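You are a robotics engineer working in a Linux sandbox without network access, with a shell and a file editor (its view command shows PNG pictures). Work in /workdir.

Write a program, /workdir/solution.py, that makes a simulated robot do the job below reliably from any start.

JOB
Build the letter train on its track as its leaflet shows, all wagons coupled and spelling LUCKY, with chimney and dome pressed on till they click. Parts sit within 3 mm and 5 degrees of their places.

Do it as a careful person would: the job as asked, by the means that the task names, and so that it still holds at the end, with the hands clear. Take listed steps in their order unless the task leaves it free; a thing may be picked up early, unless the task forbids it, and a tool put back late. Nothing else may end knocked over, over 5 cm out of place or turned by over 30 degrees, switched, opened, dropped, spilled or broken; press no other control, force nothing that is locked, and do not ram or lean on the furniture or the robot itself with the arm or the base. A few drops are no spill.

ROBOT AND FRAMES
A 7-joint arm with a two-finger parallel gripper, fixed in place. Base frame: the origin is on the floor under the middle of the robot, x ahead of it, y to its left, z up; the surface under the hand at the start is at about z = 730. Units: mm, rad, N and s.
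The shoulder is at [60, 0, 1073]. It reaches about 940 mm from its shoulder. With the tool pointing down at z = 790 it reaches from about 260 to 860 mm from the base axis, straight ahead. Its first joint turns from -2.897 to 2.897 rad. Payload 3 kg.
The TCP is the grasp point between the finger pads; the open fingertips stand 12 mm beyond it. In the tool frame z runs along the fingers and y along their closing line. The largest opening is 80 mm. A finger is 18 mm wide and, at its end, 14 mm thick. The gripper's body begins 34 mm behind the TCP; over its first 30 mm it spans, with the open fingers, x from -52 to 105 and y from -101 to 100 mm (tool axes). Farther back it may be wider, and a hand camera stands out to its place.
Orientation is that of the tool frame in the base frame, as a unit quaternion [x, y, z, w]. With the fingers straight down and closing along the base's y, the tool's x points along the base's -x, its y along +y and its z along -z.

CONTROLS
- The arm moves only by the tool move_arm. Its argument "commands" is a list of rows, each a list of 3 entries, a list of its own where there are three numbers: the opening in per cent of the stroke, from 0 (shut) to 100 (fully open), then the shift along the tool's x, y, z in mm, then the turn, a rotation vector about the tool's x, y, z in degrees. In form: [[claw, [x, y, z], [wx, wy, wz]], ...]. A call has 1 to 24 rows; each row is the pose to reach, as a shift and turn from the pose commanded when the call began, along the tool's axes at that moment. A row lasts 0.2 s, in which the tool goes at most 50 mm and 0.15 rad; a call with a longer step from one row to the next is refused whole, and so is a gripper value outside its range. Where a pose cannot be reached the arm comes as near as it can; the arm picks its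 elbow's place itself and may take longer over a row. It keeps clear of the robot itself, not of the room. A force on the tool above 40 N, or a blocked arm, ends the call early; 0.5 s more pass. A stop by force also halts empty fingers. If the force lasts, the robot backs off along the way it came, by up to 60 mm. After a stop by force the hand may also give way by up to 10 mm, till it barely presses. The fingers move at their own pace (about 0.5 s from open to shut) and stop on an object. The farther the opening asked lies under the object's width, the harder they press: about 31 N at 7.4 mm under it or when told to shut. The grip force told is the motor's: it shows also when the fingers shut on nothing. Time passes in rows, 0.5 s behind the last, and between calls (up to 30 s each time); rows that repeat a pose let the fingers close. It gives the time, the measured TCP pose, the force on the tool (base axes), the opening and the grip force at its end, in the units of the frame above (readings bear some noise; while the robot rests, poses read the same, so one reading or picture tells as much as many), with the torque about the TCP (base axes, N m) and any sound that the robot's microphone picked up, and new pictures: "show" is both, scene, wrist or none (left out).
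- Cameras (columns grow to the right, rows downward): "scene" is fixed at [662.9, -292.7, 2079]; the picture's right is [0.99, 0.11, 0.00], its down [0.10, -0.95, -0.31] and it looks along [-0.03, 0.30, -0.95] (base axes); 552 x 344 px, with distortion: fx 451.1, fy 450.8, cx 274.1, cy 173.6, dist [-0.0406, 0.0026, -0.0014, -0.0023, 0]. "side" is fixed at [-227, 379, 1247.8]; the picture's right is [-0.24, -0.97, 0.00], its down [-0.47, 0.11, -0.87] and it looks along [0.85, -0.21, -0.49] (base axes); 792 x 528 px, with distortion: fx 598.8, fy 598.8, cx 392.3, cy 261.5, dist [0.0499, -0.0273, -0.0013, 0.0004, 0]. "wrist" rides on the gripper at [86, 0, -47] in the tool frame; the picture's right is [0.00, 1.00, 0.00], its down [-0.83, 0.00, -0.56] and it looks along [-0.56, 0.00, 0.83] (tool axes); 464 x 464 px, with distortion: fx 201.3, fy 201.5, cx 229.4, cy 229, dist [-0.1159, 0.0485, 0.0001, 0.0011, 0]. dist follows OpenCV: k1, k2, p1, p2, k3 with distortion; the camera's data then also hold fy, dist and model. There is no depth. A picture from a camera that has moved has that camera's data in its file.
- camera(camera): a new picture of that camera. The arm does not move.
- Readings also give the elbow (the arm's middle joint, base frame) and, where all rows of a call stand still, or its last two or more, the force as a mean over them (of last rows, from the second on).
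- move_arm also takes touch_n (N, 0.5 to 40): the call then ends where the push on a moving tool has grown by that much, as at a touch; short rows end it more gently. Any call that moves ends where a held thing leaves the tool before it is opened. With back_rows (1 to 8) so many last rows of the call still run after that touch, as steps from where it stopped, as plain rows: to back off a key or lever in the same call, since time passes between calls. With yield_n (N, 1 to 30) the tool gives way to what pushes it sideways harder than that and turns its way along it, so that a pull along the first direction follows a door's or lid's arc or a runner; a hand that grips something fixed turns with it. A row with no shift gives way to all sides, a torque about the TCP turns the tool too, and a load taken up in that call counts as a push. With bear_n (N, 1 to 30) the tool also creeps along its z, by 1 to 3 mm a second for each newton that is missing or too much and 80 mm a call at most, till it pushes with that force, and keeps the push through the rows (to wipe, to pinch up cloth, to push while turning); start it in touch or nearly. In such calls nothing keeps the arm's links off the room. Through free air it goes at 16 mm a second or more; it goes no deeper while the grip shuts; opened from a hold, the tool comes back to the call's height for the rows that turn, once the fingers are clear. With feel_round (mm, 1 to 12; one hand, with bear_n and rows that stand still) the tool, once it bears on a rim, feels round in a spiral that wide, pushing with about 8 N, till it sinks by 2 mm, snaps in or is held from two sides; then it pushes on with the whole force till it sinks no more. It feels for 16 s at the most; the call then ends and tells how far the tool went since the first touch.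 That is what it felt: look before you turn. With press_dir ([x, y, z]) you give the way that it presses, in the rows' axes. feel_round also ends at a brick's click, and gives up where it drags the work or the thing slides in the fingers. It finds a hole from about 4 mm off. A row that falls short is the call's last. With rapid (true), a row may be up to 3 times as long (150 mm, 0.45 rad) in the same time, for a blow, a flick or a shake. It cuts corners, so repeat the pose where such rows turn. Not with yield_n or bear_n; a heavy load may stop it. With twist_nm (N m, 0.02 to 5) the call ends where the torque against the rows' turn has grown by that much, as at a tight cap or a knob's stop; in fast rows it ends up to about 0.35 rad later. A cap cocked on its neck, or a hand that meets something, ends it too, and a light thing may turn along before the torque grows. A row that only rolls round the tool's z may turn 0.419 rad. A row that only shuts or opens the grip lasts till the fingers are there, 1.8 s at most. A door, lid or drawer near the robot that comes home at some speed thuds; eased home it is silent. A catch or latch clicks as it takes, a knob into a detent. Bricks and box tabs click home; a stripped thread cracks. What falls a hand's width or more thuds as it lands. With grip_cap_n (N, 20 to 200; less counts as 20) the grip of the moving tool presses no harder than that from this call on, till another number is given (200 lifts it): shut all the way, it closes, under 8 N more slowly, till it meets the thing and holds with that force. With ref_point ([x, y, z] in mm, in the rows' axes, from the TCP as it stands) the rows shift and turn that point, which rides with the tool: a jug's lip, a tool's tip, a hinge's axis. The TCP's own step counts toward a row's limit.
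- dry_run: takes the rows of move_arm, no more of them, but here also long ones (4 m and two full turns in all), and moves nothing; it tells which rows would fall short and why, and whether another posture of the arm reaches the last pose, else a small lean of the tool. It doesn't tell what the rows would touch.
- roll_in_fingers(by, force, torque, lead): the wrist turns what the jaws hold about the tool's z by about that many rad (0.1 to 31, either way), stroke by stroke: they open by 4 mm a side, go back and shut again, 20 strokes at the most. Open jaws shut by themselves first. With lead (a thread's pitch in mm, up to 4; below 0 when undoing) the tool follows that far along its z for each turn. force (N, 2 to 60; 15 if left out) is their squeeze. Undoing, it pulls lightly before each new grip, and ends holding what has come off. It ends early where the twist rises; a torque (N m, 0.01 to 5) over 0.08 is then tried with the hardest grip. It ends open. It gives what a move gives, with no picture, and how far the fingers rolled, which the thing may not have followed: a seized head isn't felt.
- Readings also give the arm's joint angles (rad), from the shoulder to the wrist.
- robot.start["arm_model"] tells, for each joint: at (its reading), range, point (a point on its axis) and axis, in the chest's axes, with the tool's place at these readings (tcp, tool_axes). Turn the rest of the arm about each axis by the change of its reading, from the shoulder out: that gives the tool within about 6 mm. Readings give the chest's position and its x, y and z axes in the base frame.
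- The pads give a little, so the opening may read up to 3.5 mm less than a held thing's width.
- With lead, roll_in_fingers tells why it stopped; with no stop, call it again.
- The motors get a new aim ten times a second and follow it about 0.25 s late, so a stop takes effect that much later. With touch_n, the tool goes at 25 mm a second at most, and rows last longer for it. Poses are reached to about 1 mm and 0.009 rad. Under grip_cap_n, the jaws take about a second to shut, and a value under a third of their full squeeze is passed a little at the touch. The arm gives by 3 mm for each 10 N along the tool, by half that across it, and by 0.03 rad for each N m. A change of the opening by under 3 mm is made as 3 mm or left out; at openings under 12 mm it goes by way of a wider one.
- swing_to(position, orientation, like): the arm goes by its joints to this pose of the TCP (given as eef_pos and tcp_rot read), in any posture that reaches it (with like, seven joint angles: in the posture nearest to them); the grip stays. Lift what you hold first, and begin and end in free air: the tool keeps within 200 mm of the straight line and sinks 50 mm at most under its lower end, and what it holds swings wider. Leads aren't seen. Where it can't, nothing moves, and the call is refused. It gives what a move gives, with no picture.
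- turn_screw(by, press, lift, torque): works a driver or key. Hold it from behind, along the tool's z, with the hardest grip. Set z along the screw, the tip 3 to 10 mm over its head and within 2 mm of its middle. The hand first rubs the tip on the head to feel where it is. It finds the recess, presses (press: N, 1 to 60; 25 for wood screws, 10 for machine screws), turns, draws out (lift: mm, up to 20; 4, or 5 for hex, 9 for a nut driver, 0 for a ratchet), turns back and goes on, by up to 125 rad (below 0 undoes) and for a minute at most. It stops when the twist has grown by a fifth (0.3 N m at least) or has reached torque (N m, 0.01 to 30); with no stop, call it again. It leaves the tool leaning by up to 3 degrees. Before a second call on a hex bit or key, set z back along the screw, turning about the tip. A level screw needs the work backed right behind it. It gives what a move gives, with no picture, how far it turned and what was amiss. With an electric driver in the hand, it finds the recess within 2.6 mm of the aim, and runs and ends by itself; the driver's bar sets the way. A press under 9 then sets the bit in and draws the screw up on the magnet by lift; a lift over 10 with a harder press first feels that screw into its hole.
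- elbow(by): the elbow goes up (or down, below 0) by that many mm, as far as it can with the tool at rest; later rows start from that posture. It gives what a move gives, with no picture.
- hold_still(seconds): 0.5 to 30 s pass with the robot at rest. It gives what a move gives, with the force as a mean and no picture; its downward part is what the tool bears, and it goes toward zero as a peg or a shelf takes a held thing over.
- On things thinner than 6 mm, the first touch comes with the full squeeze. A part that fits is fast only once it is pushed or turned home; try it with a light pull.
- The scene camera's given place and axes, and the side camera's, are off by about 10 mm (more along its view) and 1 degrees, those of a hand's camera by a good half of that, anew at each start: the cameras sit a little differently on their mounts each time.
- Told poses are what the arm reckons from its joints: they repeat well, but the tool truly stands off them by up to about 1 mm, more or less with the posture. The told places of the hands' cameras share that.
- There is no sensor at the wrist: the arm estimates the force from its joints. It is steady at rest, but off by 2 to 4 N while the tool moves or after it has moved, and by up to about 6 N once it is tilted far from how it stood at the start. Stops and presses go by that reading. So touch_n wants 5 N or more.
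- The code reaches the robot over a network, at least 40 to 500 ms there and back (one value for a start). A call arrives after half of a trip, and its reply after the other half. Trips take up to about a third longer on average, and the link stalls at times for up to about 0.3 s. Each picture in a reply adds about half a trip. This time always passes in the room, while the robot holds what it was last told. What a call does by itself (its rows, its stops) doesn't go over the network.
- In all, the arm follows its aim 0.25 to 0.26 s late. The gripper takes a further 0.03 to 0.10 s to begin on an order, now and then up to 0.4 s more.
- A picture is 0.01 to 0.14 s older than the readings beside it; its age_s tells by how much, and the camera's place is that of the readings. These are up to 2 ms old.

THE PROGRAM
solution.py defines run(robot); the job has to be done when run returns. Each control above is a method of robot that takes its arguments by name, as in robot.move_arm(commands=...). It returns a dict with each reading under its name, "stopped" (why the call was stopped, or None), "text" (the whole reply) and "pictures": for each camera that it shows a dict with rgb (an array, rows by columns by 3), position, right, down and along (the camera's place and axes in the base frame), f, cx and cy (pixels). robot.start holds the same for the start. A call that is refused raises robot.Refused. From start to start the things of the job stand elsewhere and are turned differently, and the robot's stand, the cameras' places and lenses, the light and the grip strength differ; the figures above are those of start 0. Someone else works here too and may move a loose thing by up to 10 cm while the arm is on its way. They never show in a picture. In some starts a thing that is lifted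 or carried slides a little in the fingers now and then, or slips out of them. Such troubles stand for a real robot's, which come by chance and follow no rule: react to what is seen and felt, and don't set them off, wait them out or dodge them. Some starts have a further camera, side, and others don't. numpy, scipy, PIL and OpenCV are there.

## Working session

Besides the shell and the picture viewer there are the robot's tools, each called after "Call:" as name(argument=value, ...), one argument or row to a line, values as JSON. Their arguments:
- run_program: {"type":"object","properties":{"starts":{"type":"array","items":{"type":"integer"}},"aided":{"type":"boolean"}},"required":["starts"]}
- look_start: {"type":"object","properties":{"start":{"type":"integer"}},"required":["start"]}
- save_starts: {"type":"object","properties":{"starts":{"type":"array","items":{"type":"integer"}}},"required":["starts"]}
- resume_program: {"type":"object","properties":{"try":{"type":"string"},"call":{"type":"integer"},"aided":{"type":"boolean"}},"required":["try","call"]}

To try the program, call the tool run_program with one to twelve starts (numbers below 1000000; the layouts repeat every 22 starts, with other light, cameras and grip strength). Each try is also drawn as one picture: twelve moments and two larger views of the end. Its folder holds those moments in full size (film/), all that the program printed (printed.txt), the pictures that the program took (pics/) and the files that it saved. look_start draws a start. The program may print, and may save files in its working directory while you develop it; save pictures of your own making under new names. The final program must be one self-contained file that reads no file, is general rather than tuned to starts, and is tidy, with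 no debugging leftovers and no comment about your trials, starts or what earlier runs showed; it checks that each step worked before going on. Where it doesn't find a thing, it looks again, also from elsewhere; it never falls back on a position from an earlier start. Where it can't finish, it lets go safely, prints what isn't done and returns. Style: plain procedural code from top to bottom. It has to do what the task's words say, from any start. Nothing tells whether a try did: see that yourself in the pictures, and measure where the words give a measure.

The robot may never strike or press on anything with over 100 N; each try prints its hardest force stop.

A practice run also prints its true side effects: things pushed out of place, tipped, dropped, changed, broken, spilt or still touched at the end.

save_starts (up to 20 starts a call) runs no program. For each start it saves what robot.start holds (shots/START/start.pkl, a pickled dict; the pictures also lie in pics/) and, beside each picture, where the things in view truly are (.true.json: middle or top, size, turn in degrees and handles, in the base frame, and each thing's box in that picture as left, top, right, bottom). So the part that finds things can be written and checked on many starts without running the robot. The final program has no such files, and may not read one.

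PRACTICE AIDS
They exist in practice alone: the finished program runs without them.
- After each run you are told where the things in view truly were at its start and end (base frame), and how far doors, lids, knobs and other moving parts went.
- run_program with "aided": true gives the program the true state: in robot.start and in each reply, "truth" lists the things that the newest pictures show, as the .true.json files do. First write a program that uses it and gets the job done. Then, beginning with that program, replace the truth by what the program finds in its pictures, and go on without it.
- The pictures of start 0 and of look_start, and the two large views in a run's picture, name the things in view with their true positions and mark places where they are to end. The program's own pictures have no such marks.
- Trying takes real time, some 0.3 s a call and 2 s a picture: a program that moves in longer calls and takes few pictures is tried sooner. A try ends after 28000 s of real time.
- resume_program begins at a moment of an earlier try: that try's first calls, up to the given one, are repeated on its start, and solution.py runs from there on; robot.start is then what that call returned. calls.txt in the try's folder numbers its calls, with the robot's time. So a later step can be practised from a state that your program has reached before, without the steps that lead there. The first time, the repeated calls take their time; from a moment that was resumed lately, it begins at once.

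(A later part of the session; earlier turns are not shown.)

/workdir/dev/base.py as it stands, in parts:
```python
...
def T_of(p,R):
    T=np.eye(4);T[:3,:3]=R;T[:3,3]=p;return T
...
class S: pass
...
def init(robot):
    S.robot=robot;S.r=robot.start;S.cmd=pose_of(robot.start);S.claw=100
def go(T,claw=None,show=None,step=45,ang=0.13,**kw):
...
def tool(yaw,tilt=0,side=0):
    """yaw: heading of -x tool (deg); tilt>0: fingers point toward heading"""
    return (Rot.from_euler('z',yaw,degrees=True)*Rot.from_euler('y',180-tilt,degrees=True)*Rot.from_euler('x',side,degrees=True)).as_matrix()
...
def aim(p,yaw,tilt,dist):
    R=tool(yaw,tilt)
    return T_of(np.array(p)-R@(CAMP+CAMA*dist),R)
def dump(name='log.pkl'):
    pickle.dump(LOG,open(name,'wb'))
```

```bash
cd /workdir; ls runs/004_start0 runs/004_start0/pics | head -60; head -60 runs/004_start0/printed.txt; cat > dev/mont.py <<'E'
import sys,cv2,numpy as np
def mont(files,out,cols=2,scale=2,crop=None):
    ims=[]
    for f in files:
        im=cv2.imread(f) if isinstance(f,str) else f
        if crop: im=im[crop[1]:crop[3],crop[0]:crop[2]]
        ims.append(cv2.resize(im,None,fx=scale,fy=scale,interpolation=cv2.INTER_CUBIC))
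    h=max(i.shape[0] for i in ims);w=max(i.shape[1] for i in ims)
    ims=[np.pad(i,((0,h-i.shape[0]),(0,w-i.shape[1]),(0,0))) for i in ims]
    while len(ims)%cols: ims.append(ims[0]*0)
    cv2.imwrite(out,np.vstack([np.hstack(ims[i:i+cols]) for i in range(0,len(ims),cols)]))
if __name__=='__main__':
    crop=None if sys.argv[4]=='-' else [int(x) for x in sys.argv[4].split(',')]
    mont(sys.argv[5:],sys.argv[1],int(sys.argv[2]),float(sys.argv[3]),crop)
E
```

```text
runs/004_start0:
calls.txt
film
film.png
log.pkl
pics
printed.txt
solution.py

runs/004_start0/pics:
000_scene.json
000_scene.png
000_side.json
000_side.png
000_wrist.json
000_wrist.png
001_scene.json
001_scene.png
001_wrist.json
001_wrist.png
002_wrist.json
002_wrist.png
003_wrist.json
003_wrist.png
004_wrist.json
004_wrist.png
006_wrist.json
006_wrist.png
007_scene.json
007_scene.png
007_wrist.json
007_wrist.png
008_scene.json
008_scene.png
008_wrist.json
008_wrist.png
009_wrist.json
009_wrist.png
010_wrist.json
010_wrist.png
011_wrist.json
011_wrist.png
014_wrist.json
014_wrist.png
016_wrist.json
016_wrist.png
017_wrist.json
017_wrist.png
019_wrist.json
019_wrist.png
020_wrist.json
020_wrist.png
022_wrist.json
022_wrist.png
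023_wrist.json
023_wrist.png
025_wrist.json
025_wrist.png
026_wrist.json
026_wrist.png
go [662. 509. 992.] err [ 0.07 -0.13  0.16] [0.23 0.04 0.21] [ 0.44  0.68  0.32  1.44 -0.13  0.68 -0.23] [-1.0, 0.8, -1.0] 3.5
go [751. 450. 992.] err [-0.18 -0.62  0.26] [0.15 0.13 0.07] [ 0.35  0.84  0.32  1.16 -0.1   0.82 -0.4 ] [0.2, 1.2, 0.2] 5.7
STOP t: 7.5
eef_pos: [829.9, 394.4, 991.4]
tcp_rot: [-0.461, 0.867, 0.089, 0.169]
contact_force: [-0.7, 1.7, 0.7]
ft_torque: [-0.2, 0.09, 0.04]
width: 80.1
finger_force: 0.0
joint angles: [0.351, 1.197, 0.3, 0.494, -0.089, 1.134, -0.536]
elbow: [354.9, 133.9, 1115.0]
out of reach, approached as far as the arm can: row 3 (row 3: the arm is stretched; short by 33.0 mm and 0.0 rad)
joints allow a turn about the tool's z of: [2.618, -3.142]
chest position: [0.1, -0.1, 1073.0]
chest axes: [[1.0, -0.0001, 0.0], [0.0001, 1.0, 0.0], [0.0, 0.0, 1.0]]
go [858. 378. 992.] err [0. 0. 0.] [0. 0. 0.] [ 0.35  1.2   0.3   0.49 -0.09  1.13 -0.54] [-0.7, 1.7, 0.7] 7.5
go [838. 343. 919.] err [-0.79  0.17 -0.03] [ 0.13  0.14 -0.03] [ 0.25  1.08  0.25  0.9   0.    0.87 -0.64] [1.9, -1.3, 0.8] 9.5
go [731. 415. 919.] err [-0.95  0.51 -0.07] [ 0.16 -0.12  0.07] [ 0.33  0.78  0.26  1.44 -0.01  0.59 -0.48] [-0.8, 0.1, 0.9] 11.5
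go [642. 475. 919.] err [-1.08 -0.03  0.09] [ 0.16 -0.12  0.07] [ 0.46  0.66  0.24  1.66 -0.04  0.47 -0.31] [0.6, -0.3, 1.5] 13.4
go [629. 452. 877.] err [-0.83  0.38  0.58] [ 0.17 -0.32  0.18] [ 0.51  0.7   0.18  1.62 -0.1   0.66 -0.26] [0.3, 0.5, 1.8] 15.4
go [718. 392. 877.] err [-0.89  0.18 -0.02] [ 0.1  -0.21 -0.07] [ 0.39  0.83  0.18  1.38 -0.08  0.78 -0.43] [-1.6, 1.8, -0.2] 17.6
go [807. 332. 877.] err [-0.56  0.38  0.02] [ 0.1  -0.21 -0.07] [ 0.31  1.07  0.17  0.94 -0.06  0.99 -0.56] [0.7, 0.7, 0.7] 19.6
STOP t: 21.2
eef_pos: [836.5, 312.0, 877.0]
tcp_rot: [-0.468, 0.879, 0.041, 0.079]
contact_force: [-0.5, -1.3, 2.8]
ft_torque: [0.02, -0.03, 0.09]
width: 80.1
finger_force: 0.0
joint angles: [0.312, 1.307, 0.164, 0.501, -0.058, 1.192, -0.616]
elbow: [365.9, 113.0, 1077.1]
out of reach, approached as far as the arm can: row 2 (row 2: the arm is stretched; short by 38.0 mm and 0.0 rad)
joints allow a turn about the tool's z of: [2.793, -2.967]
chest position: [0.1, -0.1, 1073.0]
chest axes: [[1.0, 0.0, 0.0], [0.0, 1.0, 0.0], [0.0, 0.0, 1.0]]
go [868. 291. 877.] err [0. 0. 0.] [-0. -0. -0.] [ 0.31  1.31  0.16  0.5  -0.06  1.19 -0.62] [-0.5, -1.3, 2.8] 21.2
go [560. 150. 950.] err [ 0.14  0.28 -0.4 ] [0.   0.   0.33] [ 0.19  0.09  0.1   2.3  -0.01  0.75 -0.48] [0.1, 0.4, 1.9] 24.5
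go [530.  70. 849.] err [ 0.41 -0.64 -0.75] [0.3  0.12 0.18] [ 0.22  0.2  -0.07  2.48  0.03  0.46  0.92] [0.6, -0.6, 1.9] 28.4
go [530.  60. 849.] err [ 0.27  0.64 -0.95] [0.17 0.19 0.08] [-0.01  0.2   0.13  2.49 -0.07  0.46 -0.6 ] [0.8, 1.7, 2.1] 32.5
go [635. 100. 859.] err [ 0.69 -0.35 -0.55] [0.26 0.02 0.13] [ 0.28  0.42 -0.1   2.09  0.06  0.64  0.92] [0.7, -0.8, 1.6] 36.4
go [635.  90. 859.] err [ 0.2   0.99 -0.75] [ 0.06  0.15 -0.03] [-0.01  0.42  0.17  2.1  -0.12  0.63 -0.55] [0.8, -1.0, 0.8] 40.5
go [715.  32. 859.] err [ 0.55 -0.49 -0.35] [0.15 0.06 0.03] [ 0.17  0.59 -0.13  1.8   0.11  0.76  0.77] [-0.5, 1.4, 1.5] 44.5
go [715.  22. 859.] err [-0.01  0.92 -0.95] [-0.04  0.11  0.08] [-0.1   0.59  0.15  1.8  -0.12  0.76 -0.67] [0.2, -0.4, 2.2] 48.6
go [487. 281. 839.] err [-0.08  1.13 -0.75] [-0.04  0.11  0.08] [ 0.3   0.32  0.27  2.35 -0.18  0.49 -0.07] [0.0, 0.3, 0.5] 51.7
go [497. 281. 839.] err [-1.   -0.21 -0.75] [-0.47  0.07  0.18] [ 0.    0.38  0.54  2.31 -0.38  0.54 -1.51] [1.0, -1.1, 0.7] 55.7
go [424. 344. 859.] err [-0.08  1.27 -0.65] [0.11 0.04 0.23] [ 0.39  0.25  0.36  2.4  -0.18  0.52  0.1 ] [-0.4, 1.9, -0.6] 59.7
go [434. 344. 859.] err [-0.65 -0.57 -1.05] [0.15 0.06 0.03] [ 0.13  0.3   0.59  2.36 -0.33  0.55 -1.38] [-0.8, 0.4, 0.5] 63.7
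go [352. 417. 854.] err [-0.44  0.92 -0.55] [ 0.21  0.09 -0.18] [ 0.56  0.29  0.38  2.36 -0.22  0.53  0.33] [1.5, 1.3, 0.0] 67.8
go [362. 417. 854.] err [-0.58  0.07 -0.85] [ 0.11 -0.04  0.18] [ 0.28  0.35  0.63  2.34 -0.39  0.56 -1.13] [0.4, 1.2, 1.6] 71.8
go [267. 410. 845.] err [-0.58  0.92 -0.85] [-0.    0.   -0.03] [ 0.63  0.2   0.44  2.53 -0.21  0.44  0.47] [0.9, 1.0, 0.7] 75.9
go [277. 410. 845.] err [-1.   -0.78 -0.55] [-0.11  0.04  0.03] [ 0.36  0.26  0.68  2.5  -0.37  0.46 -1.01] [0.0, -0.9, 1.9] 79.8
go [245. 318. 844.] err [-0.86  1.06 -1.25] [-0.11 -0.04  0.23] [ 0.45 -0.01  0.61  2.82  0.02  0.32  0.25] [1.1, 0.4, 0.6] 83.8
go [255. 318. 844.] err [-0.93  0.   -0.55] [-0.04 -0.11  0.18] [ 0.45  0.    0.58  2.81  0.    0.33 -1.33] [1.0, 0.4, 0.6] 87.8
```

```bash
cd /workdir; P=runs/004_start0/pics; python3 dev/mont.py /tmp/a.png 2 2 0,0,464,400 $P/001_wrist.png $P/002_wrist.png $P/004_wrist.png $P/006_wrist.png;  python3 dev/mont.py /tmp/b.png 2 2 0,0,464,400 $P/007_wrist.png $P/008_wrist.png $P/009_wrist.png $P/010_wrist.png
```

```text
(no output)
```

View /tmp/a.png

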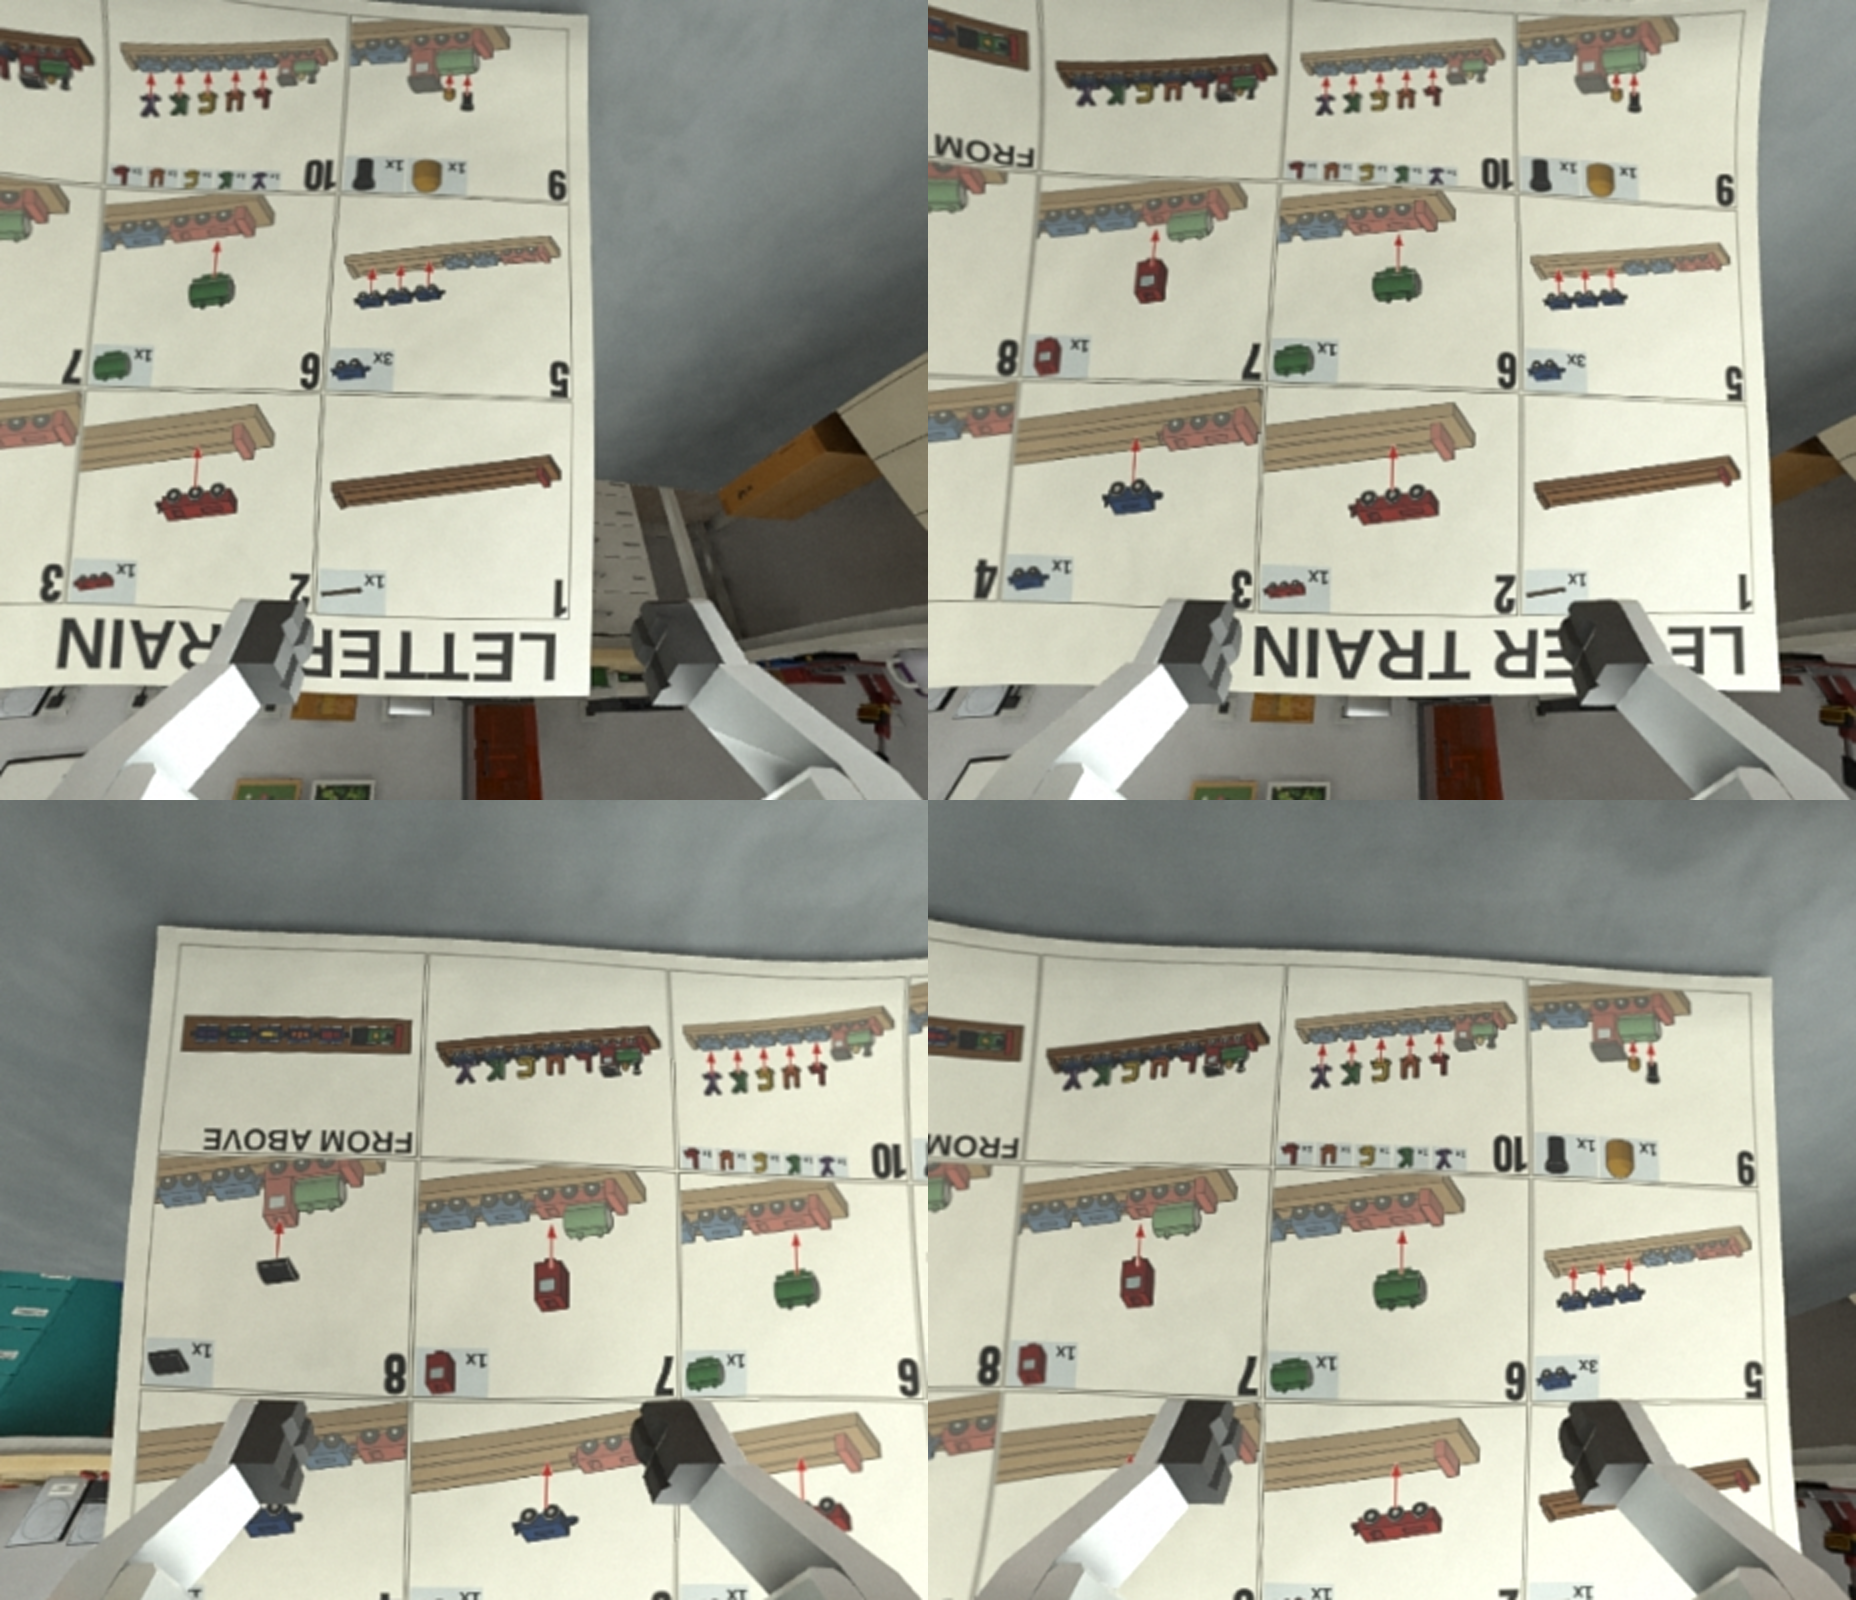

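View /tmp/b.png

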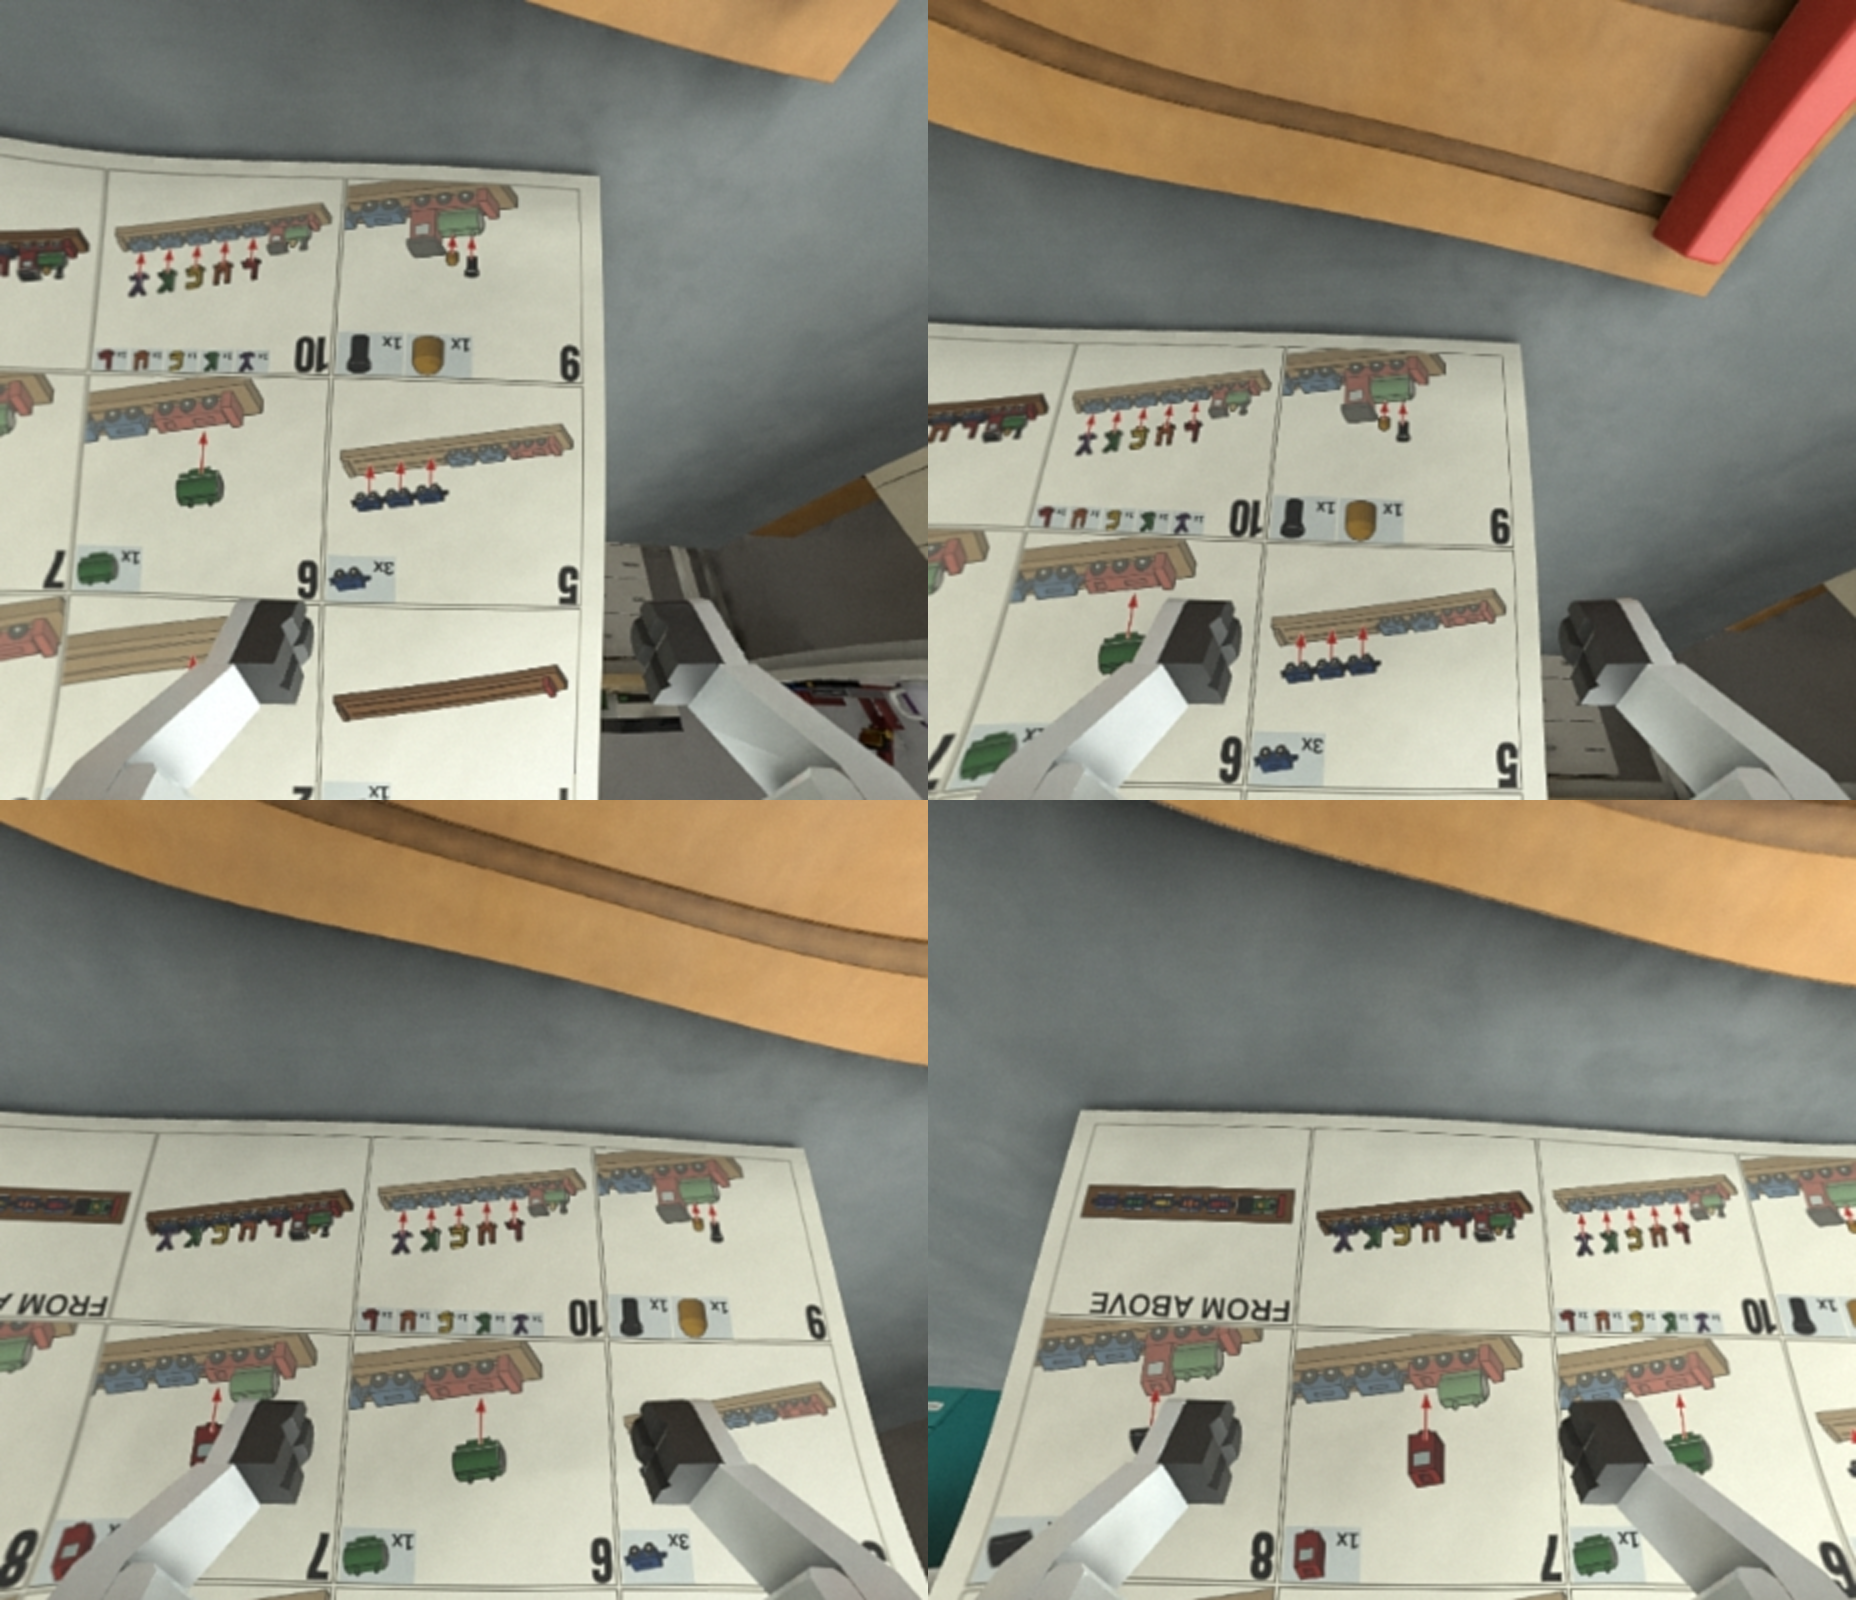

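```bash
cd /workdir; P=runs/004_start0/pics; python3 - <<'E'
import cv2,numpy as np
P='/workdir/runs/004_start0/pics/'
a=cv2.imread(P+'004_wrist.png');b=cv2.imread(P+'006_wrist.png')
def z(im,x0,y0,x1,y1,s): return cv2.rotate(cv2.resize(im[y0:y1,x0:x1],None,fx=s,fy=s,interpolation=cv2.INTER_LANCZOS4),cv2.ROTATE_180)
r1=np.hstack([z(a,85,95,215,145,7),z(a,210,100,340,150,7)])
r2=np.hstack([z(b,175,95,305,150,7),z(b,285,88,415,143,7)])
r3=np.hstack([z(b,165,180,295,270,7),z(a,75,170,205,260,7)])
cv2.imwrite('/tmp/a.png',np.vstack([r1,r2,r3]))
E
python3 dev/mont.py /tmp/b.png 2 2 0,40,464,400 $P/014_wrist.png $P/016_wrist.png $P/019_wrist.png $P/025_wrist.png
```

```text
(no output)
```

View /tmp/a.png

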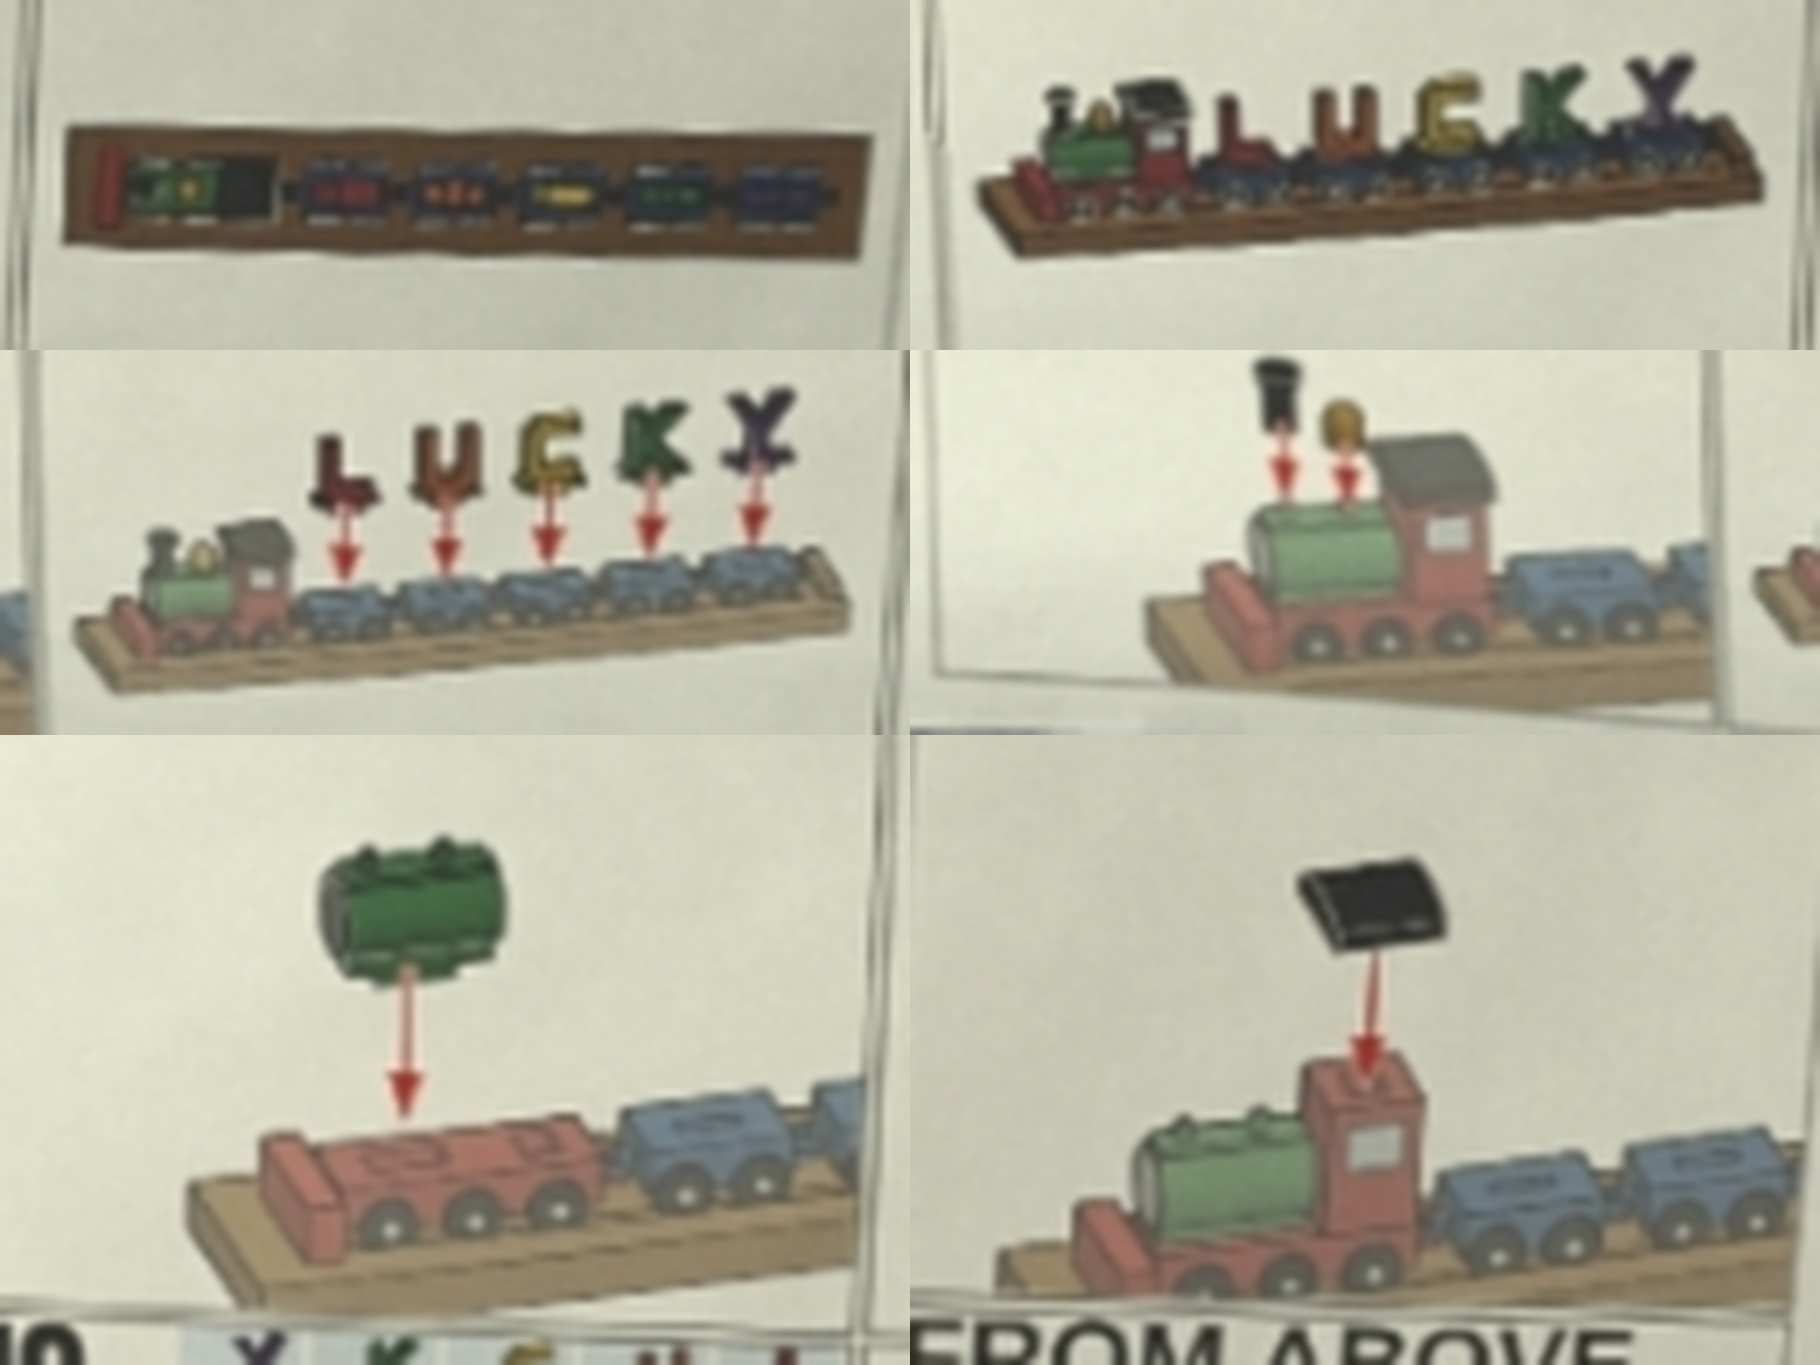

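View /tmp/b.png

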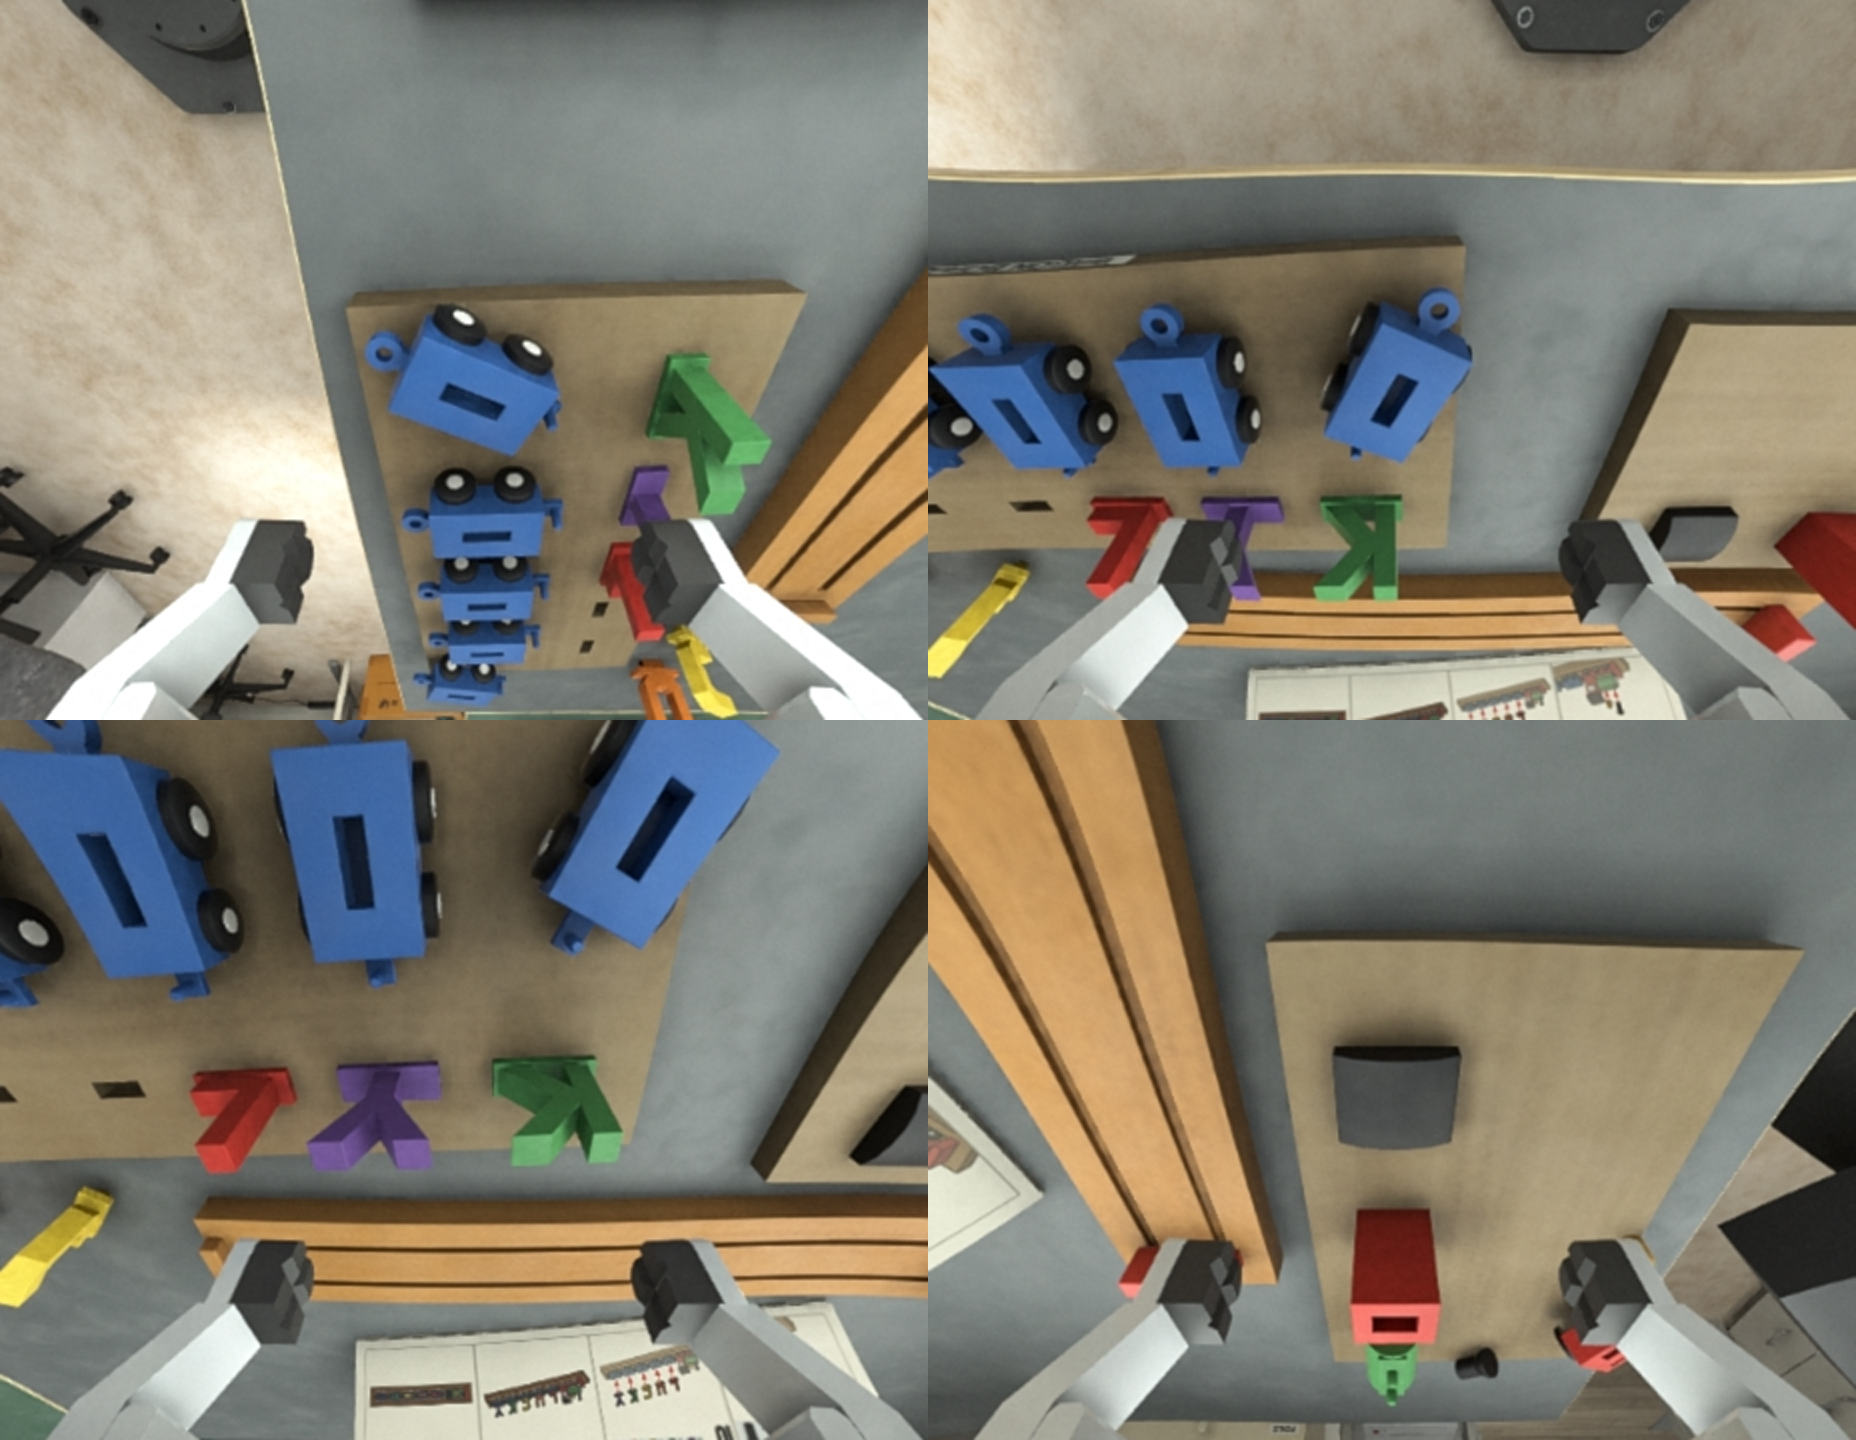

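View /workdir/runs/004_start0/film.png

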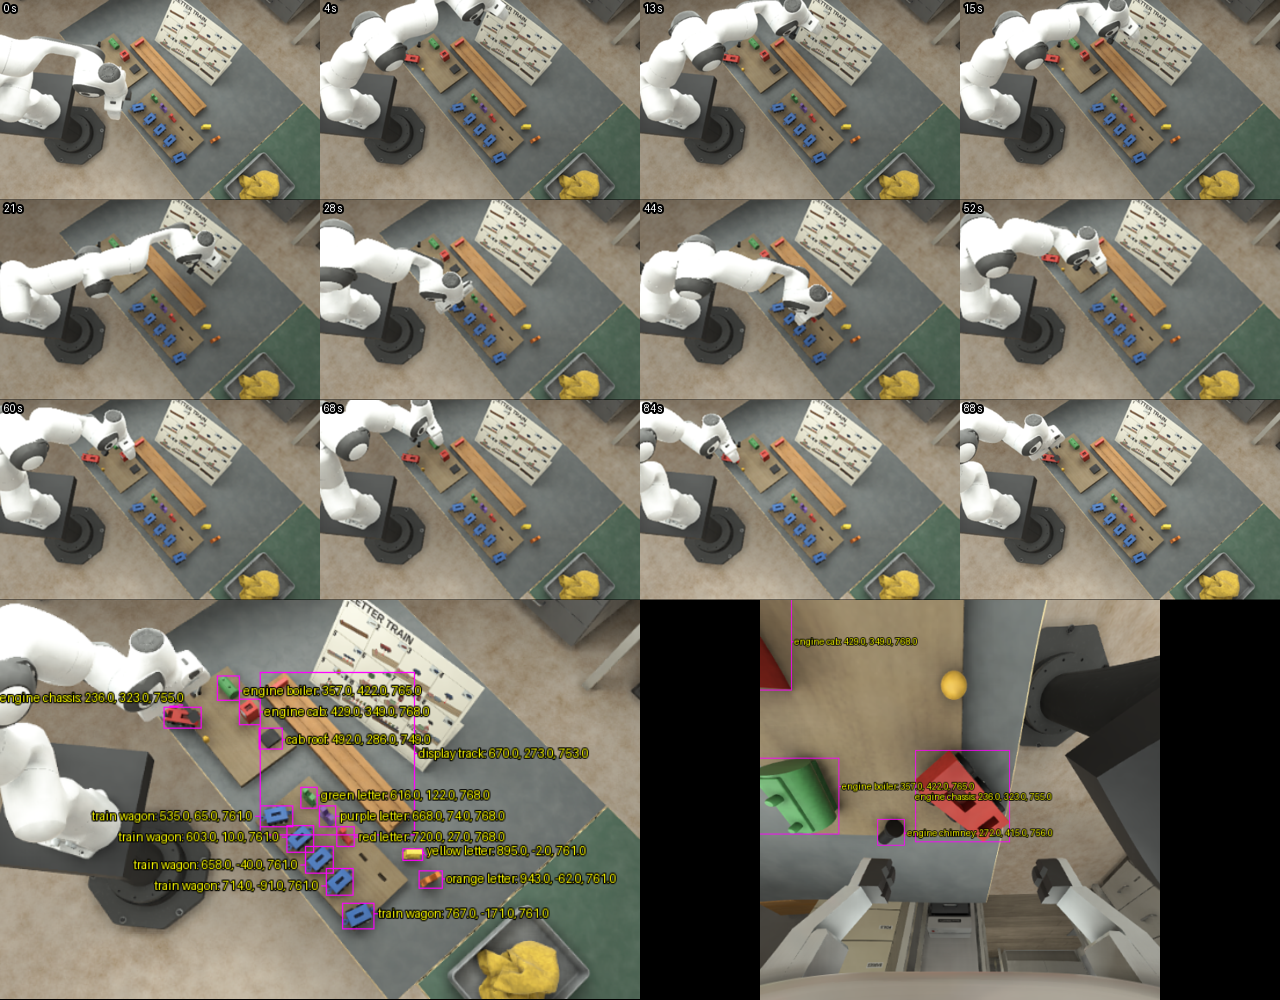

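```bash
cd /workdir; cat > dev/explore_views.py <<'E'

def view(p,rel,tilt,dist):
    az=np.degrees(np.arctan2(p[1],p[0]-60))
    T=aim(p,az+rel,tilt,dist)
    if T[2,3]<822: T[2,3]=822
    return T
def goy(p,rel,tilt,dist):
    # keep the roll away from the joint limit
    cur=S.rel
    T=view(p,rel,tilt,dist)
    n=int(abs(rel-cur)//120)
    for k in range(n):
        M=view(p,cur+(rel-cur)*(k+1)/(n+1),0,dist+20); go(M)
    S.rel=rel
    go(T,show='wrist')
def tour(pts):
    S.rel=0
    flip=False
    for p in pts:
        L=[(-100,15,130),(-45,-30,150),(-10,20,130),(45,0,145),(90,20,130),(135,-15,150),(180,15,130)]
        if flip: L=L[::-1]
        flip=not flip
        go(T_of(S.cmd[:3,3]*[1,1,0]+[0,0,880],S.cmd[:3,:3]))
        for rel,tilt,dist in L: goy(p,rel,tilt,dist)
E
cat dev/base.py dev/explore_views.py > solution.py; cat >> solution.py <<'E'
def run(robot):
    init(robot)
    go(T_of([500,60,900],tool(0)))
    tour([(535,65,762),(616,122,775),(694,50,775),(492,286,755),(429,349,775),(357,422,770),(272,400,756),(260,310,760),(500,443,760)])
    dump()
E
```

```text
(no output)
```

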